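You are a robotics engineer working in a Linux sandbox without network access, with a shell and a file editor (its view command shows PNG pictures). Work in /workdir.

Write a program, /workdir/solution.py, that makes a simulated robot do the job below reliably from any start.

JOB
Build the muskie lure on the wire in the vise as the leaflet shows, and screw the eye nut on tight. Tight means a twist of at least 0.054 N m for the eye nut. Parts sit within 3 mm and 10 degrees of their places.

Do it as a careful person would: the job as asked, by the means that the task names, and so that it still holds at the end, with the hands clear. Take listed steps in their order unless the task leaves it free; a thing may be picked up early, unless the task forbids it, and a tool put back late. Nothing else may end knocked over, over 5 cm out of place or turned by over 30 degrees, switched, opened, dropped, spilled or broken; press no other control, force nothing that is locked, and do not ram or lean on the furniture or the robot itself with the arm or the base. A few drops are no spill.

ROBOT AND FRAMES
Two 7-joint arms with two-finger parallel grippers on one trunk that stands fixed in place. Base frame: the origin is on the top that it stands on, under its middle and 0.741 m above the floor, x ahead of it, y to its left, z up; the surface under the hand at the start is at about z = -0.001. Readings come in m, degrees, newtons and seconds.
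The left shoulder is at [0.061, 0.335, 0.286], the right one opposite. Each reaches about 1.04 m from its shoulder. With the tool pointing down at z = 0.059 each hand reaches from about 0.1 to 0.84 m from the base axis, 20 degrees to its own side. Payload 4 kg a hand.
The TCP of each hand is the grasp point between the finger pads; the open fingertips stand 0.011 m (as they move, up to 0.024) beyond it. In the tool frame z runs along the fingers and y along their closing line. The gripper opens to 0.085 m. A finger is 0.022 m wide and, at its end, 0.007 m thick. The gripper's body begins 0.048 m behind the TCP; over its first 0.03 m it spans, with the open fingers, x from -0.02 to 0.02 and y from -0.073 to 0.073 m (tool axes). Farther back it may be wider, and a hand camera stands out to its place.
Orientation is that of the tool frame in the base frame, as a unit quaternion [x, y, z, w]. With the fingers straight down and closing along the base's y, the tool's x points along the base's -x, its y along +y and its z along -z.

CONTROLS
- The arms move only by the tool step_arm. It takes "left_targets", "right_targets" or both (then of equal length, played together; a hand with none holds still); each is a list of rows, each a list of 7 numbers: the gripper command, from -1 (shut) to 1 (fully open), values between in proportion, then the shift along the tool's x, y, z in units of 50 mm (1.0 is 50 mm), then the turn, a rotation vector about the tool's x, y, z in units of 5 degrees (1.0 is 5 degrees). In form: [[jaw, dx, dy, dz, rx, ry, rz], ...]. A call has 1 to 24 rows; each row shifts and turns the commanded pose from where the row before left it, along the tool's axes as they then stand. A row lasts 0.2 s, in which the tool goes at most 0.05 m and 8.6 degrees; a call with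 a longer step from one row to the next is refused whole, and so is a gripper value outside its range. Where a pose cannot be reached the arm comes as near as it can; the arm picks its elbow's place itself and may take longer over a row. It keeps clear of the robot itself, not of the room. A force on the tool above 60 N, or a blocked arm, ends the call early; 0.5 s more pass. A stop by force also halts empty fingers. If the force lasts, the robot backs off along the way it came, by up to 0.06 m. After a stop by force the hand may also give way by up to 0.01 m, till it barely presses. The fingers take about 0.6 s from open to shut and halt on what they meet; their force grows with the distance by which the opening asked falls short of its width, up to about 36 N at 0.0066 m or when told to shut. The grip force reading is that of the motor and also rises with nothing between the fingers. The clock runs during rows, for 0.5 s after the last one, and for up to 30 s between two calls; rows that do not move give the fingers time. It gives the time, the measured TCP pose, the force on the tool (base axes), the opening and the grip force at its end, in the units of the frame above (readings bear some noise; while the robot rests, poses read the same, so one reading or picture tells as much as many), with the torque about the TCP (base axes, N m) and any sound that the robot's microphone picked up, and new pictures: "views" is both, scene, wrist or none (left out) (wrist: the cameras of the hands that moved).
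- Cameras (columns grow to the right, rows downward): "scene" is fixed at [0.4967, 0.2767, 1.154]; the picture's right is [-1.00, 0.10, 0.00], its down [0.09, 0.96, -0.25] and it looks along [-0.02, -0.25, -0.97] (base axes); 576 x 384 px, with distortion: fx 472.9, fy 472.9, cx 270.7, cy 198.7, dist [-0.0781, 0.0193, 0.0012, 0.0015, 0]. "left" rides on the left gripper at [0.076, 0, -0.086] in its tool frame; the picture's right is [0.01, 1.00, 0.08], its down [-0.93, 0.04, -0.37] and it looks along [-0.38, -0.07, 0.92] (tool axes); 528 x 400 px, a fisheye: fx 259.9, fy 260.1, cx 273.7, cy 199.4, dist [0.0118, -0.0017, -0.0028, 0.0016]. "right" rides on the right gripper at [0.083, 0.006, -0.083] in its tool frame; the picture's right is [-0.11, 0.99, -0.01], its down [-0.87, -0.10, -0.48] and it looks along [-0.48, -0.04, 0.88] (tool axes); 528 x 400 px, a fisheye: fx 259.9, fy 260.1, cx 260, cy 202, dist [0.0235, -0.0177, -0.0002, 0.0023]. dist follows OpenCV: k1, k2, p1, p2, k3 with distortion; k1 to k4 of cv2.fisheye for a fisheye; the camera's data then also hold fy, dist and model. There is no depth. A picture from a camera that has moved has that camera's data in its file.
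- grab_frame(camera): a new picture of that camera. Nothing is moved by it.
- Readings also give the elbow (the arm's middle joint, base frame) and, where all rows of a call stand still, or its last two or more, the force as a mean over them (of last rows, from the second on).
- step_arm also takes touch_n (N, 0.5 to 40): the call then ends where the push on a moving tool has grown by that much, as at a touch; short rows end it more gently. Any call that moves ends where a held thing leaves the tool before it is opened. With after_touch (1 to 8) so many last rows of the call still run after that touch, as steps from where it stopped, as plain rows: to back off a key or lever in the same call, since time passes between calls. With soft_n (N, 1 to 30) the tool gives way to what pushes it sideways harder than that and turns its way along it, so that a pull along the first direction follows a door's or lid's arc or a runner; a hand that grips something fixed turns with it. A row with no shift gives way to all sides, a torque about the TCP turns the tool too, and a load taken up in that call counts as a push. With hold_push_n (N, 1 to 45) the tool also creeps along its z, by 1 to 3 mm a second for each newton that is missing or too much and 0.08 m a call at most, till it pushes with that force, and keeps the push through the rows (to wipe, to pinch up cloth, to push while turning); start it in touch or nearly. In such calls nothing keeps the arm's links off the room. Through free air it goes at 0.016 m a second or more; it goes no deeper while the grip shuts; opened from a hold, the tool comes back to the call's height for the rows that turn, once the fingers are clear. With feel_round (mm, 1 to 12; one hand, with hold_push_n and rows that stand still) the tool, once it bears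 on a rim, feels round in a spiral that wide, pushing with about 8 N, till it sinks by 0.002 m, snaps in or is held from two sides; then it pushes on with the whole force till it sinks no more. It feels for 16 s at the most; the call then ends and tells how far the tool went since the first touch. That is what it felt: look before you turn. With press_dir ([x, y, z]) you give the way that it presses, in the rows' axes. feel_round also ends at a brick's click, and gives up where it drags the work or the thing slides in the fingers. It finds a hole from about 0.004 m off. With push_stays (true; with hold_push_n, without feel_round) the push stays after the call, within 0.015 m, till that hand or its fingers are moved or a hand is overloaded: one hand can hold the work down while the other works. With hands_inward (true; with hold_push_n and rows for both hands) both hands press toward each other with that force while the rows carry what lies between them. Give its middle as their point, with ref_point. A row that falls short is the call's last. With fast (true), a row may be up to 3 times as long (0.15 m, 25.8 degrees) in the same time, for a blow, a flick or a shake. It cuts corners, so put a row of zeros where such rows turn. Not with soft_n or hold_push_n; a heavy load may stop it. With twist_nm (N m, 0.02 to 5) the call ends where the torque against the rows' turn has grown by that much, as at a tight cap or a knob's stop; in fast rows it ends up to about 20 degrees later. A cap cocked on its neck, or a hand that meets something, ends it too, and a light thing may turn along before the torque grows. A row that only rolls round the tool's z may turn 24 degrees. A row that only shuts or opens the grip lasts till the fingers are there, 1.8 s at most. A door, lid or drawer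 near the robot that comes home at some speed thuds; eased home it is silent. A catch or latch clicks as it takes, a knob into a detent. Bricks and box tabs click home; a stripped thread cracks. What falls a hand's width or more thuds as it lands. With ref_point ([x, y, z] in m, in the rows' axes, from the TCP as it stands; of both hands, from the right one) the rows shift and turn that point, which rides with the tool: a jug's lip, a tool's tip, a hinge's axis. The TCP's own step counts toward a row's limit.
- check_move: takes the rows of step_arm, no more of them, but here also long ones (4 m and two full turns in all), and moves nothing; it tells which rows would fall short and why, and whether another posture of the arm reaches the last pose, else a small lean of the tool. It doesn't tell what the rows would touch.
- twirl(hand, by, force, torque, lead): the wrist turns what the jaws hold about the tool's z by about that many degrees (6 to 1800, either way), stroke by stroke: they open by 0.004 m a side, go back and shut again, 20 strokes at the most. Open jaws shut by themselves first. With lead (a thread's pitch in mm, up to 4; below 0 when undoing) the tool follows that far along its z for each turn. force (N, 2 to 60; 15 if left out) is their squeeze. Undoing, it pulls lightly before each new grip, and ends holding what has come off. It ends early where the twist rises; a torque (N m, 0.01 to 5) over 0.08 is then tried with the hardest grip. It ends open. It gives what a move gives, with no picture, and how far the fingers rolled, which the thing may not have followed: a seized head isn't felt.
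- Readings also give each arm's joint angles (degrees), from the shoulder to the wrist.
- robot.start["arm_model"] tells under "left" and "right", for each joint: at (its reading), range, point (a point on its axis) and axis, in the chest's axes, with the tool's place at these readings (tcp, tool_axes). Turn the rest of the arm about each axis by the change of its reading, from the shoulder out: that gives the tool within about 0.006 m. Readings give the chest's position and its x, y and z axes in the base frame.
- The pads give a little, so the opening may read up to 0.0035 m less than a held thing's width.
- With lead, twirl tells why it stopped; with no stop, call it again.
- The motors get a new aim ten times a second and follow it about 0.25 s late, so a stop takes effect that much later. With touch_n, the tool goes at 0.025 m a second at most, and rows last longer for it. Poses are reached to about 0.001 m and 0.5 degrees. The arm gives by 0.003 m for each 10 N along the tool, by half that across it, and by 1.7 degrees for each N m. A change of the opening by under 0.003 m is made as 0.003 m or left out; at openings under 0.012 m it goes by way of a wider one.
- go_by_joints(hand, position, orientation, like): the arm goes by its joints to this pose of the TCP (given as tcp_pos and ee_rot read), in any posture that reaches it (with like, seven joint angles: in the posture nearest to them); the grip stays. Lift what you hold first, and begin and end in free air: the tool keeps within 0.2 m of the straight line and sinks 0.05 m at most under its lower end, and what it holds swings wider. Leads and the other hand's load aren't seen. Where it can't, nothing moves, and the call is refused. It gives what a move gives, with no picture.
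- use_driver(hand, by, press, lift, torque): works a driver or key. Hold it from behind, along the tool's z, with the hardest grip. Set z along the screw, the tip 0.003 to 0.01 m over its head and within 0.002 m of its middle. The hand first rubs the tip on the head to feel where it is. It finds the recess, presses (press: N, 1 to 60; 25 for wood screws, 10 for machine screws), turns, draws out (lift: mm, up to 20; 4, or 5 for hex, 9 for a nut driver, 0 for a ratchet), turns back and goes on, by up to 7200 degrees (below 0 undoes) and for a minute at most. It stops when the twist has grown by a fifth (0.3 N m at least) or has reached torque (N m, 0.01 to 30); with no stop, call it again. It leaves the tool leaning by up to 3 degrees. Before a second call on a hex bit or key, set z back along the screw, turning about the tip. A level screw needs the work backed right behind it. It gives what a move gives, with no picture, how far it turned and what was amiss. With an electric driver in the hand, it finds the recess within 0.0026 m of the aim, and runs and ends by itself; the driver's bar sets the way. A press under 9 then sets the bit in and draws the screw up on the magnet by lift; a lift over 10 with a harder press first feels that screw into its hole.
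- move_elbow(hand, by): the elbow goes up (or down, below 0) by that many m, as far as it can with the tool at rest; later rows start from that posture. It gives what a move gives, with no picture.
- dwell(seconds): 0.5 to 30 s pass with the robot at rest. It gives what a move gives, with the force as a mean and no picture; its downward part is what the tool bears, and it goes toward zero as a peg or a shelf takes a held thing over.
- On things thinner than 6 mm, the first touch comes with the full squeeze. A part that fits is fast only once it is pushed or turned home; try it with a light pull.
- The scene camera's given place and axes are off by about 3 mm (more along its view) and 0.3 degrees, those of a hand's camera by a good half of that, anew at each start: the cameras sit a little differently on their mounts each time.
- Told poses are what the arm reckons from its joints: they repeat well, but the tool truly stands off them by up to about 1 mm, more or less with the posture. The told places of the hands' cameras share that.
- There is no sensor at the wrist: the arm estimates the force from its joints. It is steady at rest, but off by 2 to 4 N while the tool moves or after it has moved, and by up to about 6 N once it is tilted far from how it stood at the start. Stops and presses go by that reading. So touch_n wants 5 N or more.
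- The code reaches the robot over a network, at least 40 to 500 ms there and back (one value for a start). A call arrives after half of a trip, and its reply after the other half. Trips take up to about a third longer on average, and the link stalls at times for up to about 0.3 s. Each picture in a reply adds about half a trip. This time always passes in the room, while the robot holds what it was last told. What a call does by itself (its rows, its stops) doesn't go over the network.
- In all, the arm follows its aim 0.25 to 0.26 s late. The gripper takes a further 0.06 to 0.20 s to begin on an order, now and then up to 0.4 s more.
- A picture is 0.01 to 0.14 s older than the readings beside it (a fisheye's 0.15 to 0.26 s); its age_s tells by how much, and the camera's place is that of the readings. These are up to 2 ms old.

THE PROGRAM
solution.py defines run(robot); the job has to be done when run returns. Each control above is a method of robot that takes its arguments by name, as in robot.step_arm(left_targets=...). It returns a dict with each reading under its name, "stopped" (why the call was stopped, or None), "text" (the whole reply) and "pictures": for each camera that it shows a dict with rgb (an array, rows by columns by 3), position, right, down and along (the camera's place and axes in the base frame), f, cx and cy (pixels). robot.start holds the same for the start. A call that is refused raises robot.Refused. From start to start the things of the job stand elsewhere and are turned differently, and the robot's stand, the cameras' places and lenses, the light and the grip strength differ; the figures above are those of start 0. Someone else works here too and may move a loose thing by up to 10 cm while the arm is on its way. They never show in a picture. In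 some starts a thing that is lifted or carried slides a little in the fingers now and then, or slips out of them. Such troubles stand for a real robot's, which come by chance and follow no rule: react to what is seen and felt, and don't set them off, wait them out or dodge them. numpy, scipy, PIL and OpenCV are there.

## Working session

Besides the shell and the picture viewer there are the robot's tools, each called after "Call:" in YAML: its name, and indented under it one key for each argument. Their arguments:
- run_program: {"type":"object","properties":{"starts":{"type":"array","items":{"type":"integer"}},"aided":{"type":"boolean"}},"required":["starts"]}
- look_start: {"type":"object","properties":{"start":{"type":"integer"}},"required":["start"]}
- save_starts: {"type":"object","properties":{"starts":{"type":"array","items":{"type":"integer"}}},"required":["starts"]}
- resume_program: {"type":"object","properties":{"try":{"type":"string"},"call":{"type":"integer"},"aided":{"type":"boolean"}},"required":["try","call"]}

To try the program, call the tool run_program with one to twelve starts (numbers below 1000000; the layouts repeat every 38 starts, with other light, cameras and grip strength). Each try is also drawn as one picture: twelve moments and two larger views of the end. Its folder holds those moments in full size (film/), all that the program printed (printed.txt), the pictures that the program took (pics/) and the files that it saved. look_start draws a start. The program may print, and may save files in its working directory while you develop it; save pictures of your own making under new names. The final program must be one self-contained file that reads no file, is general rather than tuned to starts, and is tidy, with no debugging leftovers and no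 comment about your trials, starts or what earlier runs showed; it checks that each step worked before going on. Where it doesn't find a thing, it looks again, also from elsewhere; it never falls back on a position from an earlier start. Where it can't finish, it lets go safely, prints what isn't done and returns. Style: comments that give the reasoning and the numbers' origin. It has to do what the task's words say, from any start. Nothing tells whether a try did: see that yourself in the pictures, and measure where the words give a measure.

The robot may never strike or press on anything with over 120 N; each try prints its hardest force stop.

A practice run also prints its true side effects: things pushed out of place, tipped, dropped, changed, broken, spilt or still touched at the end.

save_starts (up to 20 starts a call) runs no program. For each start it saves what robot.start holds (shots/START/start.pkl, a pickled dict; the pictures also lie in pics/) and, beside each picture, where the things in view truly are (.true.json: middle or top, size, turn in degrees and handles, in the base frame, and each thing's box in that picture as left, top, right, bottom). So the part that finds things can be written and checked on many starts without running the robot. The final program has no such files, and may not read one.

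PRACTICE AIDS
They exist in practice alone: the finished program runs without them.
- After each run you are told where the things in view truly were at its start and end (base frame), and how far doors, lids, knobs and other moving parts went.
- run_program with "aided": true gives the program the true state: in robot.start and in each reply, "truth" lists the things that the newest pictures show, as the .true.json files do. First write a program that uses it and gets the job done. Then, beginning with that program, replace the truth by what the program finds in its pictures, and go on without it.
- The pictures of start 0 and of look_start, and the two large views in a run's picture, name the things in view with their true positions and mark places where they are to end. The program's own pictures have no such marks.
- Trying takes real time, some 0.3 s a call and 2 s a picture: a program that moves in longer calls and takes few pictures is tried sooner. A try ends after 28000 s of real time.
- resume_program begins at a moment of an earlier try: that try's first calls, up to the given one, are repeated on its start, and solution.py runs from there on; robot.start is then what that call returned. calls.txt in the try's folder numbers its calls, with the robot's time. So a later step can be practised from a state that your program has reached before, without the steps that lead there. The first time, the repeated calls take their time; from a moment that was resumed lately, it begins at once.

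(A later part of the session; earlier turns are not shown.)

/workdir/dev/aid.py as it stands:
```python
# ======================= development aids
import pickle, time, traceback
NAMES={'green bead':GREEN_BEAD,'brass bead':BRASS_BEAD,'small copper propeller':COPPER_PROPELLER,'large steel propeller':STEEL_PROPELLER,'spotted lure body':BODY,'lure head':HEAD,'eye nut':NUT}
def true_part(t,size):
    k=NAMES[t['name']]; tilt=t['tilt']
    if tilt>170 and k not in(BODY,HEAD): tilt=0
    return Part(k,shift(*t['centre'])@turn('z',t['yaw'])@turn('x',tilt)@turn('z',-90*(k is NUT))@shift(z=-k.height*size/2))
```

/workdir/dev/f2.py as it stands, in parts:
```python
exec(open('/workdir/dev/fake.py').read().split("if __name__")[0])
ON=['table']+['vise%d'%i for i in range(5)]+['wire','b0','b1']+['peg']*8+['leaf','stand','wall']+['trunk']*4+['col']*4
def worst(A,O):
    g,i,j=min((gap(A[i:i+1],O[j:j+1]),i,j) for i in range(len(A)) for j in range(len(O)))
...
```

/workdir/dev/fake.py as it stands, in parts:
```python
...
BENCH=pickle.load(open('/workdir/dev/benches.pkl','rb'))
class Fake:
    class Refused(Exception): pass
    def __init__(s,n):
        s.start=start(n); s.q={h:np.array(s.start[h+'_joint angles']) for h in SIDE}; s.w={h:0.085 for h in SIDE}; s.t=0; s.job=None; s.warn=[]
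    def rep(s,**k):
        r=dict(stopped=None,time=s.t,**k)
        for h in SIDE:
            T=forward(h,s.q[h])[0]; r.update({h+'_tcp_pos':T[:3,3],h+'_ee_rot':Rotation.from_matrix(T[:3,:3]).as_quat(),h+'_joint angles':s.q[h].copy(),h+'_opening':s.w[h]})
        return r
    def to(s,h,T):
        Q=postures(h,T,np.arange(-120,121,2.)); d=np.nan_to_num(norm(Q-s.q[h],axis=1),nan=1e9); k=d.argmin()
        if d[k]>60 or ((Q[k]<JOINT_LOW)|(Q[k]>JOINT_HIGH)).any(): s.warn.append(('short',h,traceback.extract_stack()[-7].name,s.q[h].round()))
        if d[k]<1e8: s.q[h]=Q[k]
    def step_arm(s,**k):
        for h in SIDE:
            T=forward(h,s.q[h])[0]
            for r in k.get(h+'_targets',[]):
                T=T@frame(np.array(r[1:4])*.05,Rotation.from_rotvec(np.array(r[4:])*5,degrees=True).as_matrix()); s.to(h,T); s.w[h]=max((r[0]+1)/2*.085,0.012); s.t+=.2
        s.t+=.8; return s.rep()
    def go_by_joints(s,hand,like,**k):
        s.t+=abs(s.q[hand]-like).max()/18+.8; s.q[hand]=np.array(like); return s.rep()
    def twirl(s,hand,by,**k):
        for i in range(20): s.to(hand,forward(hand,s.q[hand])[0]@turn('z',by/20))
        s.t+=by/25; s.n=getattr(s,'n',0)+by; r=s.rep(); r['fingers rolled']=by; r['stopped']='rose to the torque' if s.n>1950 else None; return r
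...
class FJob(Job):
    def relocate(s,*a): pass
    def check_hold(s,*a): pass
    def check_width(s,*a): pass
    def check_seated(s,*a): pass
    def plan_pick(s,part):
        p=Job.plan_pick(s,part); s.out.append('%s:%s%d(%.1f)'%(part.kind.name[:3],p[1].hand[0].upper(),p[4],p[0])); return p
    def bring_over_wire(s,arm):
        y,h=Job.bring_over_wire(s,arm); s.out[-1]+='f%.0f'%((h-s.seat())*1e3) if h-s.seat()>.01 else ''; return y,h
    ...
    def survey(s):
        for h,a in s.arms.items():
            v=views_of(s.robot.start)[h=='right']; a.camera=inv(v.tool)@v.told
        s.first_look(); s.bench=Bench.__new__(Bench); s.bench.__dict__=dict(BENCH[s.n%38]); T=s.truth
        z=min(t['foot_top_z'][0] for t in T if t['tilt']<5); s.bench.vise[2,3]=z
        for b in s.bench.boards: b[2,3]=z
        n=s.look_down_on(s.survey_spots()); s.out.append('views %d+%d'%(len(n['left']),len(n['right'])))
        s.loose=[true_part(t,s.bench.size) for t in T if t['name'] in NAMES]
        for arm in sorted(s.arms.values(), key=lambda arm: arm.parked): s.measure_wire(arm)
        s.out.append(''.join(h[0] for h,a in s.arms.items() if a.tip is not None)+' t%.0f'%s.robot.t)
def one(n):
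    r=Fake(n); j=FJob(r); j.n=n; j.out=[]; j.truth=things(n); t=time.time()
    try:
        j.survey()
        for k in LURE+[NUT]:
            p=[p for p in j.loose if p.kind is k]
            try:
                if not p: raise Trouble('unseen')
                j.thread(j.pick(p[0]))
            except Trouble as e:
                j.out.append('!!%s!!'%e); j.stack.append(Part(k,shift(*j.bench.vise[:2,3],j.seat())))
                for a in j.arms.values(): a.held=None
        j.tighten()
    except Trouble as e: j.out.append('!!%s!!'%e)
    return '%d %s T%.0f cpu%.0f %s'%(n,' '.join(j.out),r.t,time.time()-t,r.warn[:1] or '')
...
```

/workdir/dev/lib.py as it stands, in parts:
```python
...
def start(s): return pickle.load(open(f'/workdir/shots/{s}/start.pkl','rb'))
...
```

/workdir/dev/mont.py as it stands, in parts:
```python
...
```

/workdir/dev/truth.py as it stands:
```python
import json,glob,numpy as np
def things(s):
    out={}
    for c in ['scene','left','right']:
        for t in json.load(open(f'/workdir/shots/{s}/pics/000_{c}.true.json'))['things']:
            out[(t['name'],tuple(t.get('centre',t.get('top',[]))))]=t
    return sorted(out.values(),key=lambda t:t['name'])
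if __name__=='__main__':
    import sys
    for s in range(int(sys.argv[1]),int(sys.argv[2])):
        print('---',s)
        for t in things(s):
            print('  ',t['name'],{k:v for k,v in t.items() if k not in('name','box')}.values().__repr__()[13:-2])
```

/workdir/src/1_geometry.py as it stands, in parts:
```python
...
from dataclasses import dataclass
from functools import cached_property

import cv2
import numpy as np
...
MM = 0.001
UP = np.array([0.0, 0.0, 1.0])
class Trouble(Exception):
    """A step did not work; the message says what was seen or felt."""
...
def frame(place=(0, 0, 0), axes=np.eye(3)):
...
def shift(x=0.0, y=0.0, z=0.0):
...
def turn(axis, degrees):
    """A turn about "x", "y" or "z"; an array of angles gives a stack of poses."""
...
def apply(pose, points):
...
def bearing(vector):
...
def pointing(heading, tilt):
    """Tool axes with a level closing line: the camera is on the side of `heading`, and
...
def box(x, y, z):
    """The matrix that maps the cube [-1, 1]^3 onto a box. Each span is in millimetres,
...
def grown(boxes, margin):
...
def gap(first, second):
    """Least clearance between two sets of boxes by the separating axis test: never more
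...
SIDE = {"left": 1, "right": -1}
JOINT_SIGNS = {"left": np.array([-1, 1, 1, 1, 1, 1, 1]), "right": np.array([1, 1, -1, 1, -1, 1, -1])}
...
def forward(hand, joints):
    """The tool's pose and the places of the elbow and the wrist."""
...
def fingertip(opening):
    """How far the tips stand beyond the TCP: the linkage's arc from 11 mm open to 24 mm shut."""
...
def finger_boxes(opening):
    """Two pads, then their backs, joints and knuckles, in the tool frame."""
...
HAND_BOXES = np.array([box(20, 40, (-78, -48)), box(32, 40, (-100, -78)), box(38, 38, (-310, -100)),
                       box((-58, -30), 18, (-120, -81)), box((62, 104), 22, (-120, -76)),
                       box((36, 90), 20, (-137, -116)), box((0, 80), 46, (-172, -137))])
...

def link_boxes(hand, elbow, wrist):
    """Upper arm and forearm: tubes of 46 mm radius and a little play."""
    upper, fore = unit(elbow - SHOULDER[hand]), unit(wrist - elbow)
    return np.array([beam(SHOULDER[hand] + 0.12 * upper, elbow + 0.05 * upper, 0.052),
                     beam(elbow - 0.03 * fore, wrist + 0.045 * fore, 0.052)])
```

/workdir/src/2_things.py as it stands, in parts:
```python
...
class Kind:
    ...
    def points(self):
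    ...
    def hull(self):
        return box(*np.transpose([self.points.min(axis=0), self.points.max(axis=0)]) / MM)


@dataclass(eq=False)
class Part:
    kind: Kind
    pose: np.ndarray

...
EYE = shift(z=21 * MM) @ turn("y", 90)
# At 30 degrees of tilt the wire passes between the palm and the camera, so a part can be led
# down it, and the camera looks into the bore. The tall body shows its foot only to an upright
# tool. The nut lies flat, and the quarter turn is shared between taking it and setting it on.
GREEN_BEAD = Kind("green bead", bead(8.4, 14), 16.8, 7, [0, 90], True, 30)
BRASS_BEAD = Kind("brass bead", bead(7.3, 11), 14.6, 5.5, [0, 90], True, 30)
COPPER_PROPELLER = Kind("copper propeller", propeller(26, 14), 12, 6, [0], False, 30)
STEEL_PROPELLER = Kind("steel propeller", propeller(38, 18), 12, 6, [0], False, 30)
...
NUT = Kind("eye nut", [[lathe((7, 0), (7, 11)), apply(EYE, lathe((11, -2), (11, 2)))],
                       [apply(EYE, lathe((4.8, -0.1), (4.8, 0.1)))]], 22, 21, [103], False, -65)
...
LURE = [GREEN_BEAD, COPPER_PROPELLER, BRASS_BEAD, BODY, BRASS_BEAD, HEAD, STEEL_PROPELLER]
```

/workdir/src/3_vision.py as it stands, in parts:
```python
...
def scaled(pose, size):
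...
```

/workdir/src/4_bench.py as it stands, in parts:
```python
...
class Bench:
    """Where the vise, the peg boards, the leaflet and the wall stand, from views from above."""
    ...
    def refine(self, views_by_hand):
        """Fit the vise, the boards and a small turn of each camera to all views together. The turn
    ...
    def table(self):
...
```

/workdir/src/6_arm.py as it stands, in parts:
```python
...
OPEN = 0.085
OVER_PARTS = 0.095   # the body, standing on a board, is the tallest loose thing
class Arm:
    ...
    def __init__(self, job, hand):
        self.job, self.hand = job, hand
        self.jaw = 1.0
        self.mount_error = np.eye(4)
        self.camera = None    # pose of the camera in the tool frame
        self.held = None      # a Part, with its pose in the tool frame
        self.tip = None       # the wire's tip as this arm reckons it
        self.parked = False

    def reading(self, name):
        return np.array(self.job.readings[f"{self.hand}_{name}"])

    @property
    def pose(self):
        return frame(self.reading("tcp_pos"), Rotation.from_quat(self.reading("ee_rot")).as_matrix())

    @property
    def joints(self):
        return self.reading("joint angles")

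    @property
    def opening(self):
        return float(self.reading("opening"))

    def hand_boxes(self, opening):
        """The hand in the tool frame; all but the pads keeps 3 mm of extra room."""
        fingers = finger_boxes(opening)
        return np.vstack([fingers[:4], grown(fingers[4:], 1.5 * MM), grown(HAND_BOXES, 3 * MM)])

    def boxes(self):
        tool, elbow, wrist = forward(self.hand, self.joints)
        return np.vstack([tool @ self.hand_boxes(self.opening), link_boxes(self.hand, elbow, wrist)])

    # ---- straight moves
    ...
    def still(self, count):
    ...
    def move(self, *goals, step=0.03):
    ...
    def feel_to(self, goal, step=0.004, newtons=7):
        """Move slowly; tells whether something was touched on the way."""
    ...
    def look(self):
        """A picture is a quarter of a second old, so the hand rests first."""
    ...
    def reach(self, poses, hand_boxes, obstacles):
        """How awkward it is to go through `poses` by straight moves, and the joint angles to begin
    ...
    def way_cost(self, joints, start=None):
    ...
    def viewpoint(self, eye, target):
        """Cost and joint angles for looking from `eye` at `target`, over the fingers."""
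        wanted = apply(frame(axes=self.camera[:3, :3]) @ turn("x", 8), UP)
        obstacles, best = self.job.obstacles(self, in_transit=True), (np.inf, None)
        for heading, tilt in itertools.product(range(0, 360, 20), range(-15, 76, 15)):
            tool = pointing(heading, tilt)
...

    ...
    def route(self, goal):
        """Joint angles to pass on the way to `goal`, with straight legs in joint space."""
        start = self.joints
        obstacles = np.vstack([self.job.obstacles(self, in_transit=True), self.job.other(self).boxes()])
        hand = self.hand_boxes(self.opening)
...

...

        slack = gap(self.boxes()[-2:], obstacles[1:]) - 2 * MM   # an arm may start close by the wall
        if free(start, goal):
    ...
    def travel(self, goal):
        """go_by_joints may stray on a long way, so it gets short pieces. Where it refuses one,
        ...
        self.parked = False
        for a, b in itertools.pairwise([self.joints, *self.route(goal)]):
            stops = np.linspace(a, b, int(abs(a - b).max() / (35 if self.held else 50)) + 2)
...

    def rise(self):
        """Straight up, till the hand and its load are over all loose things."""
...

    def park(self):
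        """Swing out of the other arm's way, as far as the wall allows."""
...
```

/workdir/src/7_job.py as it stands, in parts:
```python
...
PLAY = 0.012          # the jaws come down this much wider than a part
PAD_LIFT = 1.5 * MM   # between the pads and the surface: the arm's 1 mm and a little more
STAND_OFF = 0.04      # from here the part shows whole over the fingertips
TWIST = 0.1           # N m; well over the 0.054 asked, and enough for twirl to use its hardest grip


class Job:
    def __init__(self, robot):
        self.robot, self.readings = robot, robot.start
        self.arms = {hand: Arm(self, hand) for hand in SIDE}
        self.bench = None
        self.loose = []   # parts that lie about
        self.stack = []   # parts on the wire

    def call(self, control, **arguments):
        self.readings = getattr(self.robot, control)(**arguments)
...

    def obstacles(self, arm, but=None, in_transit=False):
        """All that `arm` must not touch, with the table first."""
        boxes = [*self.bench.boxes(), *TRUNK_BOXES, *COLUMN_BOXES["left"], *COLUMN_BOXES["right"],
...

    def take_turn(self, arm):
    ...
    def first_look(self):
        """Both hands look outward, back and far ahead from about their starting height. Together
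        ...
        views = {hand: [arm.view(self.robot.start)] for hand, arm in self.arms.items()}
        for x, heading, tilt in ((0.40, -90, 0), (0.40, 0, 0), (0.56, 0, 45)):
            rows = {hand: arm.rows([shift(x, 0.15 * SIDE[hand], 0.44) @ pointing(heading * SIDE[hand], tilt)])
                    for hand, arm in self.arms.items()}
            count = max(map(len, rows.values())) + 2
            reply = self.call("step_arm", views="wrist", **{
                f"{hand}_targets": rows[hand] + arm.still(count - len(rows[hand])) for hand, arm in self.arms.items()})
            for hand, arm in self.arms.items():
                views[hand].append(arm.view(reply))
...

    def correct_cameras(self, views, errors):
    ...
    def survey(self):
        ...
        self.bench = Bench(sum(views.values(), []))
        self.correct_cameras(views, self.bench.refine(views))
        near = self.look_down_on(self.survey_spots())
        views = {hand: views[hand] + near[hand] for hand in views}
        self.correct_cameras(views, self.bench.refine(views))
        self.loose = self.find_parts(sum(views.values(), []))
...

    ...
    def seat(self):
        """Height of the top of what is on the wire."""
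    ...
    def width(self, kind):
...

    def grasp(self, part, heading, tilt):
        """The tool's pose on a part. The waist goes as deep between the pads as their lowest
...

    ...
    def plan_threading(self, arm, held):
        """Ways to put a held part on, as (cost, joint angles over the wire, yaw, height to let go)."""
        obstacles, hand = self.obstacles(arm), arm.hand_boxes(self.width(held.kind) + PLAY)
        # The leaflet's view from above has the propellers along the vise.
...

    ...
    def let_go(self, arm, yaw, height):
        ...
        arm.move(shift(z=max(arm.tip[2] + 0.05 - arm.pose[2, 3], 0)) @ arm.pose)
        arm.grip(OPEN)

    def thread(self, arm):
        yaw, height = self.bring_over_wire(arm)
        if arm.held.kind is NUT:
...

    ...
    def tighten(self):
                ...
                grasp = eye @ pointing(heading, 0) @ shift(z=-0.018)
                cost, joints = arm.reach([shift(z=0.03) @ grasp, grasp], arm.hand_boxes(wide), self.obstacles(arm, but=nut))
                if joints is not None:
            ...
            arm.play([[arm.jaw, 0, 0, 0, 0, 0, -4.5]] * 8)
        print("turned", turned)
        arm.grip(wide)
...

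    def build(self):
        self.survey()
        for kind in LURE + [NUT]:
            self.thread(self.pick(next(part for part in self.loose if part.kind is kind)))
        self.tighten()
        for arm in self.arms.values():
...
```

```bash
cd /workdir && python - <<'E'
import re
p='src/6_arm.py'; s=open(p).read()
s=s.replace('''        self.parked = False

    def reading''','''        self.rest = None      # joint angles at which it is out of the other arm's way

    def reading''')
s=s.replace('''    def hand_boxes(self, opening):''','''    @property
    def parked(self):
        return abs(self.joints - self.rest)[:4].max() < 10

    def hand_boxes(self, opening):''')
s=s.replace('''    def boxes(self):
        tool, elbow, wrist = forward(self.hand, self.joints)
        return np.vstack([tool @ self.hand_boxes(self.opening), link_boxes(self.hand, elbow, wrist)])
''','''    def boxes(self, joints):
        tool, elbow, wrist = forward(self.hand, joints)
        return np.vstack([tool @ self.hand_boxes(self.opening), link_boxes(self.hand, elbow, wrist)])

    def obstacles(self, **options):
        """What is in the way once the other arm has parked."""
        other = self.job.other(self)
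        return np.vstack([self.job.obstacles(**options), other.boxes(other.rest)])
''')
s=s.replace("obstacles, best = self.job.obstacles(self, in_transit=True), (np.inf, None)","obstacles, best = self.obstacles(in_transit=True), (np.inf, None)")
s=s.replace('''        start = self.joints
        obstacles = np.vstack([self.job.obstacles(self, in_transit=True), self.job.other(self).boxes()])''','''        start, other = self.joints, self.job.other(self)
        obstacles = np.vstack([self.job.obstacles(in_transit=True), other.boxes(other.joints)])''')
s=s.replace("gap(self.boxes()[-2:]","gap(self.boxes(start)[-2:]")
s=s.replace('''        self.parked = False
        for a, b in itertools.pairwise([self.joints''','''        for a, b in itertools.pairwise([self.joints''')
s=s[:s.index("    def park(self):")]+'''    def choose_rest(self):
        """The hand high over the other arm's reach, and swung outward as far as the wall allows."""
        options = [np.array([heading * SIDE[self.hand], 12, 0, 40, 0, 95, 0]) * JOINT_SIGNS[self.hand]
                   for heading in range(60, -61, -10)]
        self.rest = max(options, key=lambda joints: gap(self.boxes(joints)[:-2], self.job.obstacles()))

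    def park(self):
        if not self.parked:
            self.travel(self.rest)
'''
open(p,'w').write(s)

p='src/7_job.py'; s=open(p).read()
s=s.replace('''    def obstacles(self, arm, but=None, in_transit=False):
        """All that `arm` must not touch, with the table first."""''','''    def obstacles(self, but=None, in_transit=False):
        """All that an arm must not touch, with the table first."""''')
s=s.replace('''TWIST = 0.1           # N m; well over the 0.054 asked, and enough for twirl to use its hardest grip
''','''TWIST = 0.1           # N m; well over the 0.054 asked, and enough for twirl to use its hardest grip
TILTS = sorted({sign * tilt for sign in (-1, 1) for tilt in (0, 15, 25, 35, 45, 55, 65, 75, 90, 110, 135)})


class Grip(NamedTuple):
    """A way to hold a part: the arguments of `pointing`, in the part's frame."""
    arm: Arm
    heading: int
    tilt: int
''')
a=s.index("        for x, heading, tilt in ((0.40, -90, 0)"); b=s.index("            count = max(map(len")
s=s[:a]+'''        # The hands start with their cameras towards the trunk; each rolls the way its wrist has room.
        halfway = {hand: [shift(0.4, 0.15 * SIDE[hand], 0.44) @ pointing(-90 * SIDE[hand] * np.sign(arm.joints[6]), 0)]
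                   for hand, arm in self.arms.items()}
        for x, heading, tilt in ((0.40, 0, 0), (0.40, -90, 0), (0.56, 0, 45)):
            rows = {hand: arm.rows(halfway.pop(hand, [])
                                   + [shift(x, 0.15 * SIDE[hand], 0.44) @ pointing(heading * SIDE[hand], tilt)])
                    for hand, arm in self.arms.items()}
'''+s[b:]
s=s.replace('''            reply = self.call("step_arm", views="wrist", **{
                f"{hand}_targets": rows[hand] + arm.still(count - len(rows[hand])) for hand, arm in self.arms.items()})
''','''            rows = {hand: rows[hand] + arm.still(count - len(rows[hand])) for hand, arm in self.arms.items()}
            for first in range(0, count, 24):
                reply = self.call("step_arm", views="wrist" if first + 24 >= count else "none",
                                  **{f"{hand}_targets": rows[hand][first:first + 24] for hand in rows})
''')
s=s.replace('''        self.correct_cameras(views, self.bench.refine(views))
        near =''','''        self.correct_cameras(views, self.bench.refine(views))
        for arm in self.arms.values():
            arm.choose_rest()
        near =''')
a=s.index("    def grasp(self, part, heading, tilt):"); b=s.index("    def check_width")
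s=s[:a]+'''    def grasp(self, part, grip):
        """The tool's pose on a part. The waist goes as deep between the pads as their lowest
        corner leaves room for."""
        size = scaled(part.pose, self.bench.size)
        tool = frame(apply(size, part.kind.waist * MM * UP), part.pose[:3, :3]) @ pointing(grip.heading, grip.tilt)
        down = -tool[2, :3]
        room = (tool[2, 3] - apply(size, part.kind.points)[:, 2].min() - PAD_LIFT
                - abs(down[1]) * (self.width(part.kind) / 2 + PLAY))
        depth = np.clip(room / (abs(down[0]) + abs(down[2])), 1.5 * MM, 9 * MM)
        return tool @ shift(np.clip(4 * down[0], -1, 1) * (depth - 0.011), 0, depth - fingertip(self.width(part.kind)))

    def way_in(self, grasp):
        """Poses from over the loose things to a grasp."""
        near = grasp @ shift(z=-STAND_OFF)
        return [shift(z=max(self.bench.table + OVER_PARTS + 0.05 - near[2, 3], 0.02)) @ near, near, grasp]

    def on_wire(self, arm, held, yaw, height):
        """The tool's pose that has the held part upright on the wire's axis."""
        return shift(*arm.tip[:2], height) @ turn("z", yaw) @ inv(held.pose)

    def grips(self, part, among=None):
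        """The grips with which a part can be taken up or set down, each with its cost and the
        joint angles over the part."""
        kind, found = part.kind, {}
        obstacles = {arm: arm.obstacles(but=self.wanted) for arm in self.arms.values()}
        hand = np.vstack([hand_boxes(self.width(kind) + PLAY), finger_boxes(self.width(kind))[:2]])
        for grip in among or itertools.starmap(Grip, itertools.product(
                self.arms.values(), range(0, 360, 15 if kind.is_round else 180), TILTS)):
            grasp = self.grasp(part, grip)
            if grasp[2, 2] < -0.3 and abs(grasp[2, 1]) < 0.6:
                cost, joints = grip.arm.reach(self.way_in(grasp) + [shift(z=0.12) @ grasp], hand, obstacles[grip.arm])
                if joints is not None:
                    found[grip] = cost + 10 * abs(grasp[2, 1]), joints
        return found

    def plan_threading(self, arm, held):
        """Ways to put a held part on, as (cost, joint angles over the wire, yaw, height to let go)."""
        if arm.tip is None:
            return []
        obstacles, hand = arm.obstacles(but=self.wanted), hand_boxes(self.width(held.kind) + PLAY)
        # The leaflet's view from above has the propellers along the vise.
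        step = 180 if held.kind in (COPPER_PROPELLER, STEEL_PROPELLER) else 15
        heights = np.minimum(self.seat() + np.array([0.002, 0.018, 0.035, 0.05, 0.09, 0.13]), arm.tip[2] - 0.008)
        ways = []
        for yaw in bearing(self.bench.vise[:3, 0]) + np.arange(0, 360, step):
            for height in [arm.tip[2] - 0.003] if held.kind is NUT else np.unique(heights):
                poses = [self.on_wire(arm, held, yaw, z) for z in np.linspace(arm.tip[2] + 0.025, height, 3)]
                cost, joints = arm.reach([*poses, poses[-1] @ shift(z=-STAND_OFF)], hand, obstacles)
                if joints is not None:
                    ways.append((cost + ((height - self.seat()) / 0.04) ** 2, joints, yaw, height))
                    if cost < 3:
                        break
        return ways

    def plan_pick(self, part, threadings):
        """The grip that does best both on the table and at the wire, as (cost, grip, joint angles).
        `threadings` keeps what has been worked out for the wire, which does not depend on the place."""
        plans = [(np.inf, None, None)]
        for grip, (cost, joints) in self.grips(part).items():
            arm = grip.arm
            if (arm, grip.tilt) not in threadings:
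                held = Part(part.kind, inv(self.grasp(part, grip)) @ part.pose)
                threadings[arm, grip.tilt] = self.plan_threading(arm, held) if abs(grip.tilt) <= 90 else []
            cost += abs(grip.tilt - part.kind.best_tilt) / 25 + arm.way_cost(joints)
            plans += [(cost + way[0] + arm.way_cost(way[1], joints), grip, joints) for way in threadings[arm, grip.tilt]]
        return min(plans, key=lambda plan: plan[0])

    def free_spots(self):
        """Places with a hand's room round them, the handiest for both arms first."""
        obstacles = self.obstacles(but=self.wanted)[1:]
        spots = [shift(x, y, self.bench.table) for x in np.arange(0.2, 0.7, 0.02) for y in np.arange(-0.4, 0.41, 0.02)]
        # The parts were laid out within 0.25 m of the vise across the table, so that much is table.
        spots = [spot for spot in spots if abs((spot - self.bench.vise)[:3, 3] @ self.bench.wall[:3, 0]) < 0.22
                 and gap(spot @ box(20, 20, (0, 200))[None], obstacles) > 0.045]
        chosen = []
        for spot in sorted(spots, key=lambda spot: norm(spot[:2, 3] - (0.42, 0))):
            if all(norm(spot - other) > 0.12 for other in chosen):
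                chosen.append(spot)
        return chosen[:4]

    def plan_transfer(self, part, threadings):
        """Where to set a part down so that it can then be taken well, as (cost of that second
        pick, grip, joint angles over the part, the part's new pose)."""
        kind, here, plans = part.kind, self.grips(part), [(np.inf, np.inf, None, None, None)]
        for lean, spot in itertools.product(kind.rests, self.free_spots() if here else []):
            onward = None
            for yaw in range(0, 360, 30):
                there = Part(kind, kind.resting(spot @ turn("z", yaw) @ turn("y", lean), self.bench.size))
                ways = self.grips(there, among=sorted(here, key=lambda grip: here[grip][0])[:30])
                if ways and (onward is None or lean or not kind.is_round):
                    onward = self.plan_pick(there, threadings)[0]
                plans += [(onward + cost + here[grip][0] + grip.arm.way_cost(joints, here[grip][1]),
                           onward, grip, here[grip][1], there.pose) for grip, (cost, joints) in ways.items()]
            if min(plan[1] for plan in plans) < AWKWARD - 2:
                break
        return min(plans, key=lambda plan: plan[0])[1:]

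    # ---- picking and threading

    def pick(self, part, grip, joints):
        arm = grip.arm
        self.take_turn(arm)
        arm.grip(self.width(part.kind) + PLAY)
        arm.travel(joints)
        views = [arm.look()]
        self.relocate(views, part)
        arm.move(self.way_in(self.grasp(part, grip))[1])
        views.append(arm.look())
        self.relocate(views, part)
        self.touch_down(arm, self.grasp(part, grip) @ shift(z=-0.018), self.grasp(part, grip))
        arm.grip(0)
        arm.held = Part(part.kind, inv(arm.pose) @ part.pose)
        self.check_width(arm)
        self.loose.remove(part)
        arm.rise()
        self.check_hold(arm)

    def touch_down(self, arm, near, goal):
        arm.move(near, step=0.012)
        if arm.feel_to(goal):
            if norm((arm.pose - goal)[:3, 3]) > 0.004:
                raise Trouble("the hand met something on its way down")
            arm.move(shift(z=PAD_LIFT) @ arm.pose)

    def set_down(self, grip, pose):
        arm, part = grip.arm, Part(grip.arm.held.kind, pose)
        arm.travel(self.grips(part, among=[grip])[grip][1])
        self.check_hold(arm)
        down = pose @ inv(arm.held.pose)
        arm.move(shift(z=0.1) @ down)
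        self.touch_down(arm, shift(z=0.012) @ down, down)
        arm.grip(self.width(part.kind) + PLAY)
        arm.held = None
        self.loose.append(part)
        arm.move(*self.way_in(arm.pose)[1::-1], step=0.015)
        return part

    def fetch(self, part, make_room=False):
        """Take a part so that it can go onto the wire, if need be by way of a better place. With
        `make_room` it is only moved to such a place."""
        self.wanted, threadings = part, {}
        cost, grip, joints = (np.inf, None, None) if make_room else self.plan_pick(part, threadings)
        if cost > AWKWARD:
            onward, first_grip, first_joints, pose = self.plan_transfer(part, threadings)
            if onward < cost - 3:
                self.pick(part, first_grip, first_joints)
                self.wanted = part = self.set_down(first_grip, pose)
                cost, grip, joints = self.plan_pick(part, threadings)
        if make_room:
            return None
        if grip is None:
            raise Trouble(f"no arm can take the {part.kind.name} to the wire")
        self.pick(part, grip, joints)
        return grip.arm

'''+s[b:]
s=s.replace("        self.stack = []   # parts on the wire\n","        self.stack = []   # parts on the wire\n        self.wanted = None   # the part that is being fetched, which is no obstacle\n")
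s=s.replace("TILTS = sorted","AWKWARD = 8           # cost of a plan from which a second grip is worth the trouble\nTILTS = sorted")
s=s.replace("self.obstacles(arm, but=nut)","arm.obstacles(but=nut)")
s=s.replace('''        arm.grip(OPEN)

    def thread''','''
    def thread''')
s=s.replace('''        for kind in LURE + [NUT]:
            self.thread(self.pick(next(part for part in self.loose if part.kind is kind)))
''','''        for part in list(self.loose):
            if part.kind is not LURE[0] and norm((part.pose - self.bench.vise)[:2, 3]) < 0.06:
                self.fetch(part, make_room=True)
        for kind in LURE + [NUT]:
            self.thread(self.fetch(next(part for part in self.loose if part.kind is kind)))
''')
s=s.replace("arm.hand_boxes(","hand_boxes(")
open(p,'w').write(s)

p='src/6_arm.py'; s=open(p).read()
a=s.index("    def hand_boxes"); b=s.index("    def boxes(self")
s=s[:a]+s[b:]; s=s.replace("self.hand_boxes(","hand_boxes(")
open(p,'w').write(s)
p='src/1_geometry.py'; s=open(p).read()
s=s.replace('''def link_boxes(''','''def hand_boxes(opening):
    """The hand in the tool frame; all but the fingers' ends keeps a little extra room."""
    fingers = finger_boxes(opening)
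    return np.vstack([fingers[:4], grown(fingers[4:], 1.5 * MM), grown(HAND_BOXES, 3 * MM)])


def link_boxes(''')
s=s.replace("from functools import cached_property\n","from functools import cached_property\nfrom typing import NamedTuple\n")
open(p,'w').write(s)
p='src/2_things.py'; s=open(p).read()
s=s.replace('''self.points.max(axis=0)]) / MM)
''','''self.points.max(axis=0)]) / MM)

    def resting(self, spot, size):
        """The pose that is turned like `spot`, has the waist over it and rests at its height."""
        pose = spot @ shift(z=-self.waist * MM * size)
        return shift(z=spot[2, 3] - apply(scaled(pose, size), self.points)[:, 2].min()) @ pose
''')
s=s.replace("True, 30)","True, 25)").replace("False, 30)","False, 25)").replace("At 30 degrees","At 25 degrees")
open(p,'w').write(s)

p='dev/fake.py'; s=open(p).read()
s=s.replace('''    def plan_pick(s,part):
        p=Job.plan_pick(s,part); s.out.append('%s:%s%d(%.1f)'%(part.kind.name[:3],p[1].hand[0].upper(),p[4],p[0])); return p
''','''    def plan_pick(s,part,t):
        p=Job.plan_pick(s,part,t); s.cost=p[0]; return p
    def pick(s,part,g,j):
        s.out.append('%s:%s%d(%.1f)'%(part.kind.name[:3],g.arm.hand[0].upper(),g.tilt,s.cost)); Job.pick(s,part,g,j)
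    def set_down(s,*a): s.out[-1]=s.out[-1].split('(')[0]+'>'; return Job.set_down(s,*a)
''')
s=s.replace("        n=s.look_down_on","        for a in s.arms.values(): a.choose_rest()\n        n=s.look_down_on")
s=s.replace('''        s.first_look(); s.bench=Bench.__new__(Bench); s.bench.__dict__=dict(BENCH[s.n%38]); T=s.truth''','''        s.bench=Bench.__new__(Bench); s.bench.__dict__=dict(BENCH[s.n%38]); T=s.truth; s.first_look()''')
s=s.replace("j.thread(j.pick(p[0]))","j.thread(j.fetch(p[0]))")
s=s.replace('''        j.survey()
''','''        r.job=j; j.survey()
        for part in list(j.loose):
            if part.kind is not LURE[0] and norm((part.pose - j.bench.vise)[:2, 3]) < 0.06: j.fetch(part, make_room=True)
        j.out.append('|')
''')
s=s.replace('''        if d[k]<1e8: s.q[h]=Q[k]
''','''        if d[k]<1e8: s.q[h]=Q[k]
        B=lambda h:np.vstack([forward(h,s.q[h])[0]@np.vstack([finger_boxes(s.w[h]),HAND_BOXES]),link_boxes(h,*forward(h,s.q[h])[1:])])
        j=s.job; O=np.vstack([j.obstacles(but=j.stack[-1] if len(j.stack)==8 else j.wanted),B('left' if h=='right' else 'right')]); A=B(h)
        if gap(A,O)<-.0005:
            g,a,b=min((gap(A[a:a+1],O[b:b+1]),a,b) for a in range(len(A)) for b in range(len(O))) if len(s.warn)<1 else (0,0,0)
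            who=[f.name for f in traceback.extract_stack() if '7_job' in f.filename][-1]
            if not(who=='set_down' and a<2): s.warn.append(('hit',h,who,round(g*1e3),a,ON[b] if b<len(ON) else b-len(O)))
''')
s=s.replace("class Fake:","ON=['table']+['vise%d'%i for i in range(5)]+['wire','b0','b1']+['peg']*8+['leaf','stand','wall']+['trunk']*4+['col']*4\nclass Fake:")
s=s.replace("s.w[h]=max((r[0]+1)/2*.085,0.012)","s.w[h]=max((r[0]+1)/2*.085,s.job.wanted.kind.width*MM if s.job.wanted else 0)")
s=s.replace("traceback.extract_stack()[-7].name","[f.name for f in traceback.extract_stack() if '7_job' in f.filename][-1]")
open(p,'w').write(s)
E
sed -i 's/        print("turned", turned)//' src/7_job.py
cd dev; timeout 575 python fake.py
```

```text
0 views 2+6 lr t118 red:L55> | gre:R55(5.3) cop:R15> cop:R45(6.0)f35 bra:L55(3.5) spo:R0(2.7)f35 bra:R25(2.4)f18 red:R15(1.5) ste:L25(3.6) !!no arm can take the eye nut to the wire!! T615 cpu26 
1 views 4+4 lr t145 | gre:L55(7.3) cop:R45(6.7)f35 bra:R45(4.6)f18 spo:L-15(3.7)f35 bra:R25(2.8)f18 red:R35(2.6) ste:R0(3.8) !!no arm can take the eye nut to the wire!! T555 cpu20 [('hit', 'left', 'call', -5, 12, -11)]
2 views 4+4 lr t134 | gre:L45(7.3)f50 cop:R45(11.6)f35 bra:L45(5.5)f18 spo:L45(3.2) bra:R35(3.4)f18 red:R15(2.9) ste:L0(4.3) eye:L-135> eye:L-90(7.9) T660 cpu31 
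3 views 3+5 lr t122 eye:L65> | gre:R45(3.9)f35 cop:L55(6.3) bra:L55(3.1) spo:R0(2.7)f35 bra:L15(2.6)f18 red:L15(1.2) ste:L25(2.5) eye:L-65(3.3) T593 cpu22 
4 views 0+8 lr t157 red:L-15> | gre:R55(4.7) !!the left arm finds no free way!! !!no arm can take the copper propeller to the wire!! bra:L35(6.7)f18 spo:L0(2.4)f35 bra:L0(3.6)f18 red:L15(1.1) ste:L15(3.1) eye:L-45(4.0) T508 cpu35 [('hit', 'left', 'call', -2, 15, 'wall')]
5 views 5+3 lr t121 | gre:L35> gre:R55(4.2) cop:L-15> cop:L45(4.7)f35 bra:L-45(5.3) spo:L0(2.7)f35 bra:R25(2.5)f18 red:L55> red:L35(1.7) ste:R0(3.7) eye:L-135> eye:L-65(3.1) T755 cpu29 [('hit', 'left', 'call', -1, 0, -23)]
6 views 3+4 lr t116 | gre:L45(3.8)f50 !!no arm can take the copper propeller to the wire!! bra:L45(3.7)f18 spo:R15(3.0)f35 !!unseen!! red:R-35> red:L15(2.3) ste:L15(3.8) eye:R-90(6.1) T501 cpu16 
7 views 2+6 lr t137 | gre:R45(5.3)f50 cop:R0> cop:R45(6.3)f35 bra:L55(4.8) spo:L45(3.0) bra:L25(2.7)f18 red:R15(2.9) ste:L15(6.3) eye:L-75> eye:L-45(4.4) T707 cpu35 
8 views 4+4 lr t136 | gre:L55(5.9) cop:L-15> cop:R55(5.0) bra:R55(2.8) spo:L0(3.3)f35 bra:R25(2.6)f18 red:R15(1.6) ste:L0(3.9) eye:R-65(6.6) T643 cpu29 
9 views 5+3 lr t128 | gre:R45(6.1)f50 cop:L45(5.3)f35 bra:R45(5.1)f18 spo:R0(3.2)f35 bra:L25(3.2)f18 red:L-25(4.2) ste:L35(5.0) eye:L-135> eye:L-65(3.5) T653 cpu27 [('hit', 'left', 'call', -4, 15, 'trunk')]
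10 views 2+6 lr t121 | gre:R55(4.7) cop:L45(7.5)f18 bra:R45(4.1)f18 spo:L15(3.0)f35 bra:R35(4.4) red:L15(1.8) !!no arm can take the steel propeller to the wire!! !!no arm can take the eye nut to the wire!! T529 cpu17 
11 views 3+3 lr t108 cop:L55> | gre:L45(4.5)f50 cop:L55(4.9) bra:R45(4.9)f18 spo:R45(3.1) !!unseen!! red:L35(3.0) ste:L25(1.7) !!no arm can take the eye nut to the wire!! T479 cpu15 [('hit', 'right', 'call', -2, 15, 'wall')]
12 views 3+4 lr t128 | gre:L55(4.6) cop:R-15> cop:L-45(7.4) bra:R45(3.8)f18 spo:L0(3.1)f35 !!unseen!! red:R15(2.6) ste:L0(4.1) eye:R90> eye:L-45(4.2) T691 cpu26 [('hit', 'right', 'call', -3, 15, 'trunk')]
13 views 5+3 lr t128 | gre:L45(4.7)f35 !!no arm can take the copper propeller to the wire!! bra:L55(3.0) spo:R0(2.7)f35 bra:R15(2.5)f18 red:L55(5.0) ste:L25(2.1) eye:R90> eye:L-55(4.7) T584 cpu21 
14 views 5+3 lr t124 | gre:L45(4.5)f35 cop:L-45(7.3) bra:R45(5.3)f18 spo:L-15(3.0)f35 bra:L25(2.4)f18 red:L25(2.9) ste:L0(2.9) eye:R-110> eye:R-65(5.1) T589 cpu20 [('hit', 'left', 'call', -1, 16, 'wire')]
15 views 7+0 lr t92 | gre:L-45(6.1) !!no arm can take the copper propeller to the wire!! !!unseen!! spo:L0(2.5)f35 !!unseen!! red:L35(2.1) ste:L25(1.7) eye:L135> eye:L-75(4.7) T427 cpu12 
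16 views 3+5 lr t122 | !!unseen!! cop:L-15> cop:L45(6.1)f18 bra:R55(3.9) spo:R0(2.4)f35 !!unseen!! red:L35(2.8) ste:L15(3.2) eye:L90> eye:L-65(4.3) T583 cpu16 
17 views 7+1 lr t149 | gre:L0> gre:L55(4.5) cop:R0> cop:L55(6.4) bra:R-45(5.9) spo:R-45(3.7) bra:L25(2.8)f18 red:R15(2.8) !!no arm can take the steel propeller to the wire!! !!no arm can take the eye nut to the wire!! T623 cpu31 [('hit', 'right', 'call', -4, 15, 'trunk')]
18 views 5+3 lr t129 bra:L55> | gre:L55(4.1) cop:L-15> cop:L45(5.7)f18 bra:L55(3.1) spo:R0(2.8)f35 !!unseen!! red:R15(1.4) ste:R25(2.7) eye:L110> eye:R-45(4.0) T640 cpu28 
19 views 5+2 lr t165 | gre:L55(5.0) cop:R45(10.5)f50 bra:R55(5.4) !!the right arm finds no free way!! spo:R15(3.2)f35 bra:R0(3.4)f18 red:L15(2.6) ste:R0(4.9) !!no arm can take the eye nut to the wire!! T563 cpu36 
20 views 6+1 lr t121 | !!no arm can take the green bead to the wire!! cop:L-25> cop:L55(4.2) bra:R55(3.7) spo:L-15(3.2)f35 bra:R15(3.1)f18 red:L15(2.7) ste:R15(3.4) eye:R-75(5.0) T583 cpu19 [('hit', 'left', 'call', -7, 4, -11)]
21 views 3+5 lr t128 bra:L-35> | gre:R-45(5.9) cop:R0> cop:L-45(6.1) bra:R45(3.6)f18 spo:R25(3.4)f35 bra:R15(2.5)f18 red:R15(1.3) ste:L15(4.1) eye:R-55(5.4) T662 cpu32 [('hit', 'right', 'call', -11, 15, 'trunk')]
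22 views 4+4 lr t122 | gre:L15> gre:L45(4.0)f50 cop:R-15> cop:L45(4.2)f35 bra:L45(4.4)f18 spo:L0(2.7)f35 bra:R45(4.3) red:R25(3.3) ste:L15(2.8) !!no arm can take the eye nut to the wire!! T640 cpu25 
23 views 5+2 lr t117 | gre:R45(5.3)f35 cop:L45(5.5)f18 bra:R55(3.5) spo:L0(2.5)f35 bra:R15(2.6)f18 red:R25(1.4) ste:R25(2.1) !!no arm can take the eye nut to the wire!! T521 cpu17 [('short', 'left', 'call', array([141., -26.,  87.,  79.,  27., 102.,  64.]))]
24 views 2+5 lr t136 | gre:L55(5.2) cop:L0> cop:R55(5.4) bra:L45(3.9)f18 spo:L15(3.1)f35 bra:R25(3.3)f18 red:L15(2.1) ste:L25(3.1) eye:R135> eye:R-45(4.0) T687 cpu24 [('short', 'right', 'call', array([ -97.,  -23.,  -81.,   77.,  -23.,  106., -109.]))]
25 views 5+2 lr t129 | gre:R-45(7.1) cop:R0> cop:R-45(8.0) bra:R-45(5.3) spo:R-45(3.4) bra:L25(2.8)f18 !!no arm can take the red head to the wire!! ste:L0(3.3) eye:L-75(6.7) T568 cpu25 
26 views 5+3 lr t145 | gre:L45(5.5)f35 cop:L45(8.9)f35 !!no arm can take the brass bead to the wire!! spo:L-15(3.0)f35 !!no arm can take the brass bead to the wire!! red:R15(2.7) ste:R15(2.7) eye:R-75(7.2) T509 cpu21 [('hit', 'right', 'call', -3, 15, 'trunk')]
27 views 2+6 lr t124 | gre:L45(3.2)f35 cop:R-15> cop:L45(4.5)f18 bra:L45(4.4)f18 spo:L45(3.3) bra:L15(3.9)f18 red:L15(1.7) ste:L25(1.9) eye:L-65(3.9) T577 cpu21 
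28 views 6+2 lr t115 bra:R55> | gre:L45(5.8)f50 cop:R55(5.3) bra:L55(3.6) spo:L0(2.7)f35 bra:L25(1.9)f18 red:L15(2.1) ste:L15(3.0) eye:R110> eye:L-75(5.1) T621 cpu24 
29 views 6+2 lr t144 | gre:L-45(5.4) cop:R-15> cop:L-45(6.9) bra:R55(4.1) spo:R0(3.8)f35 bra:L45(7.7) red:R15(2.7) ste:R25(3.0) !!no arm can take the eye nut to the wire!! T638 cpu31 [('hit', 'right', 'call', -2, 16, 'trunk')]
30 views 6+1 lr t111 | gre:L55(4.3) cop:L-15> cop:R45(4.7)f35 bra:L45(4.9)f18 spo:R15(2.8)f35 bra:L25(3.1)f18 red:L25(2.9) !!no arm can take the steel propeller to the wire!! !!no arm can take the eye nut to the wire!! T508 cpu18 
31 views 4+4 lr t129 | gre:L45(4.1)f35 cop:R45(7.5)f35 bra:R45(4.3)f18 spo:R0(3.1)f35 bra:R25(2.0)f18 red:R15(1.3) ste:L25(2.5) eye:L-90(5.0) T564 cpu18 
32 views 6+2 lr t125 | gre:L0> gre:L55(4.4) !!no arm can take the copper propeller to the wire!! bra:R45(6.2)f18 spo:L0(3.1)f35 bra:L25(2.4)f18 red:L15(2.1) ste:L-15(4.1) eye:L-45(6.1) T579 cpu24 
33 views 2+5 lr t122 | !!no arm can take the green bead to the wire!! cop:L55(5.6) bra:L55(3.3) spo:R45(3.6) bra:R25(2.4)f18 red:R15(1.7) ste:L25(2.9) eye:R-75(5.6) T508 cpu12 
34 views 3+5 lr t126 | gre:L55(6.1) !!no arm can take the copper propeller to the wire!! bra:R55(4.7) spo:L15(3.4)f35 bra:L25(2.1)f18 red:R25(3.3) ste:R15(2.4) eye:L-65(4.3) T540 cpu18 [('short', 'right', 'call', array([144., -29.,  82.,  80.,  30., 103.,  56.]))]
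35 views 4+3 lr t122 spo:L-55> !!the left arm finds no free way!! T141 cpu18 
36 views 5+3 lr t153 | gre:L-45(7.4) cop:L45(7.8)f35 bra:R45(5.4)f18 spo:R0(3.2)f35 bra:R15(2.3)f18 !!no arm can take the red head to the wire!! ste:R0(3.1) eye:L-45(5.3) T579 cpu21 [('hit', 'left', 'call', -5, 4, -7)]
37 views 4+3 lr t113 | gre:R55(4.7) cop:L35> cop:R-45(5.8) bra:R55(4.0) spo:R45(2.9) bra:R25(1.8)f18 red:L0(4.6) ste:L25(3.1) !!no arm can take the eye nut to the wire!! T548 cpu16 
```

```bash
cd /workdir/dev; sed -i "s/if '7_job' in f.filename\]\[-1\]/if '7_job' in f.filename][-2]/g" fake.py; timeout 575 python fake.py 1 4 5 9 11 12 14 17 20 21 23 24 26 29 34 36 | sed 's/ views.* T/ T/'; python - <<'E'
exec(open("/workdir/dev/lib.py").read())
for s in range(38):
    st=start(s); print(s,*[(np.round(st[h+'_tcp_pos'],2).tolist(),np.round(st[h+'_joint angles']).astype(int).tolist()) for h in SIDE])
E
```

```text
1 T555 cpu20 [('hit', 'left', 'first_look', -5, 12, -11)]
4 T508 cpu35 [('hit', 'left', 'first_look', -2, 15, 'wall')]
5 T755 cpu28 
9 T653 cpu27 [('hit', 'left', 'tighten', -4, 15, 'trunk')]
11 T479 cpu15 [('hit', 'right', 'first_look', -2, 15, 'wall')]
12 T691 cpu26 [('hit', 'right', 'tighten', -3, 15, 'trunk')]
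14 T589 cpu20 [('hit', 'left', 'touch_down', -1, 16, 'wire')]
17 T623 cpu30 [('hit', 'right', 'tighten', -4, 15, 'trunk')]
20 T583 cpu18 [('hit', 'left', 'first_look', -7, 4, -11)]
21 T662 cpu32 [('hit', 'right', 'tighten', -11, 15, 'trunk')]
23 T521 cpu16 [('short', 'left', 'first_look', array([141., -26.,  87.,  79.,  27., 102.,  64.]))]
24 T687 cpu24 [('short', 'right', 'first_look', array([ -97.,  -23.,  -81.,   77.,  -23.,  106., -109.]))]
26 T509 cpu20 [('hit', 'right', 'tighten', -3, 15, 'trunk')]
29 T638 cpu31 [('hit', 'right', 'tighten', -2, 16, 'trunk')]
34 T540 cpu19 [('short', 'right', 'first_look', array([144., -29.,  82.,  80.,  30., 103.,  56.]))]
36 T579 cpu22 [('hit', 'left', 'first_look', -5, 4, -7)]
0 ([0.36, 0.12, 0.38], [15, 8, -24, 86, 3, 87, 141]) ([0.33, -0.18, 0.46], [34, 0, 6, 78, 0, 102, 152])
1 ([0.29, 0.24, 0.42], [54, -11, 25, 94, 5, 96, 151]) ([0.38, -0.02, 0.45], [45, 20, 0, 57, 0, 104, 135])
2 ([0.36, 0.11, 0.41], [30, 8, -7, 79, 1, 93, 143]) ([0.31, -0.21, 0.43], [78, -8, 45, 89, 6, 97, 147])
3 ([0.36, 0.09, 0.39], [25, 11, -16, 80, 3, 90, 139]) ([0.31, -0.22, 0.43], [82, -11, 46, 90, 8, 98, 144])
4 ([0.46, -0.04, 0.38], [39, 34, -9, 47, 5, 99, 134]) ([0.29, -0.25, 0.47], [57, -11, 28, 84, 5, 105, 151])
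5 ([0.32, 0.2, 0.4], [27, -3, 0, 93, 0, 90, 153]) ([0.36, -0.12, 0.4], [13, 8, -26, 82, 4, 90, 141])
6 ([0.36, 0.12, 0.37], [14, 9, -26, 86, 4, 86, 140]) ([0.33, -0.19, 0.43], [28, -2, 0, 85, 0, 97, 152])
7 ([0.37, 0.08, 0.44], [36, 12, -4, 69, 1, 100, 141]) ([0.34, -0.17, 0.42], [22, 1, -9, 85, 0, 94, 150])
8 ([0.35, 0.13, 0.41], [14, 7, -24, 81, 3, 93, 143]) ([0.34, -0.16, 0.4], [12, 3, -20, 87, 1, 90, 148])
9 ([0.31, 0.21, 0.42], [39, -6, 12, 91, 1, 95, 154]) ([0.37, -0.08, 0.43], [39, 12, -1, 69, 0, 98, 141])
10 ([0.38, -0.01, 0.44], [47, 22, 0, 54, 0, 104, 133]) ([0.31, -0.45, 0.46], [-42, -4, -15, 82, -1, 102, -153])
11 ([0.35, 0.15, 0.42], [12, 4, -22, 81, 2, 95, 146]) ([0.36, -0.12, 0.39], [12, 8, -28, 84, 4, 89, 141])
12 ([0.3, 0.23, 0.48], [50, -7, 22, 81, 3, 106, 153]) ([0.37, -0.04, 0.42], [42, 16, 0, 68, 0, 97, 138])
13 ([0.43, 0.16, 0.35], [-6, 18, -44, 82, 13, 85, 143]) ([0.34, -0.16, 0.42], [15, 2, -17, 84, 1, 94, 148])
14 ([0.33, 0.18, 0.46], [29, 1, -1, 77, 0, 102, 151]) ([0.35, -0.15, 0.42], [7, 5, -28, 81, 2, 94, 145])
15 ([0.3, 0.23, 0.44], [44, -8, 18, 90, 3, 98, 154]) ([0.37, -0.07, 0.43], [39, 13, -1, 70, 0, 98, 140])
16 ([0.34, 0.16, 0.44], [33, 2, 2, 79, 0, 99, 149]) ([0.33, -0.17, 0.41], [26, 0, -4, 88, 0, 92, 150])
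17 ([0.34, 0.15, 0.43], [25, 3, -7, 80, 0, 96, 148]) ([0.33, -0.19, 0.44], [28, -1, 0, 83, 0, 98, 152])
18 ([0.34, 0.16, 0.47], [28, 3, -3, 74, 0, 103, 149]) ([0.34, -0.16, 0.43], [14, 3, -18, 81, 1, 96, 148])
19 ([0.46, 0.01, 0.37], [32, 29, -14, 57, 7, 95, 137]) ([0.42, -0.46, 0.41], [28, 14, 64, 79, -12, 95, -145])
20 ([0.33, 0.43, 0.43], [-42, -3, -18, 87, -1, 96, -157]) ([0.38, 0.01, 0.4], [47, 21, 0, 63, 0, 96, 133])
21 ([0.3, 0.23, 0.45], [60, -9, 29, 87, 4, 100, 150]) ([0.37, -0.09, 0.45], [38, 11, 0, 69, 0, 101, 142])
22 ([0.34, 0.17, 0.41], [21, 1, -10, 87, 0, 92, 149]) ([0.36, -0.12, 0.41], [33, 6, -2, 80, 0, 93, 145])
23 ([0.42, 0.35, 0.38], [116, -36, 75, 89, 35, 100, 142]) ([0.37, -0.08, 0.35], [28, 13, -14, 84, 3, 84, 138])
24 ([0.46, -0.0, 0.43], [35, 32, -12, 41, 7, 107, 137]) ([0.31, -0.34, 0.46], [-78, -15, -52, 85, -12, 104, -156])
25 ([0.46, -0.03, 0.41], [42, 34, -2, 40, 1, 106, 137]) ([0.32, -0.33, 0.38], [95, -31, 56, 101, 25, 97, 139])
26 ([0.43, 0.17, 0.36], [-18, 20, -59, 82, 17, 87, 139]) ([0.35, -0.13, 0.44], [32, 7, -3, 75, 0, 99, 145])
27 ([0.36, 0.12, 0.37], [14, 8, -25, 87, 4, 86, 141]) ([0.42, -0.19, 0.38], [-21, 17, -57, 82, 14, 89, 145])
28 ([0.39, 0.24, 0.36], [-43, 33, -98, 90, 32, 95, 126]) ([0.37, -0.08, 0.34], [27, 13, -16, 85, 4, 82, 137])
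29 ([0.43, 0.16, 0.35], [-8, 18, -44, 84, 12, 84, 144]) ([0.33, -0.18, 0.38], [28, 0, -2, 93, 0, 87, 151])
30 ([0.34, 0.15, 0.47], [31, 4, -1, 72, 0, 104, 148]) ([0.37, -0.09, 0.36], [24, 11, -18, 84, 4, 85, 138])
31 ([0.35, 0.13, 0.39], [13, 7, -25, 84, 3, 89, 142]) ([0.43, -0.17, 0.36], [-6, 16, -40, 82, 10, 85, 146])
32 ([0.45, 0.07, 0.41], [26, 23, -12, 59, 5, 98, 143]) ([0.36, -0.28, 0.4], [-64, 23, -103, 89, 22, 96, 143])
33 ([0.46, 0.06, 0.37], [28, 23, -9, 66, 4, 91, 143]) ([0.3, -0.22, 0.47], [88, -11, 49, 83, 9, 104, 143])
34 ([0.36, 0.11, 0.44], [29, 9, -9, 72, 1, 99, 142]) ([0.37, -0.27, 0.35], [125, -38, 67, 98, 35, 98, 122])
35 ([0.33, 0.17, 0.48], [30, 2, 0, 72, 0, 106, 151]) ([0.34, -0.16, 0.39], [12, 3, -20, 88, 1, 89, 148])
36 ([0.41, 0.47, 0.38], [-1, 9, 26, 84, -4, 88, -153]) ([0.37, 0.04, 0.36], [50, 24, 1, 66, 0, 89, 130])
37 ([0.34, 0.16, 0.41], [21, 2, -10, 86, 0, 92, 148]) ([0.37, -0.08, 0.39], [36, 11, -4, 79, 1, 90, 141])
```

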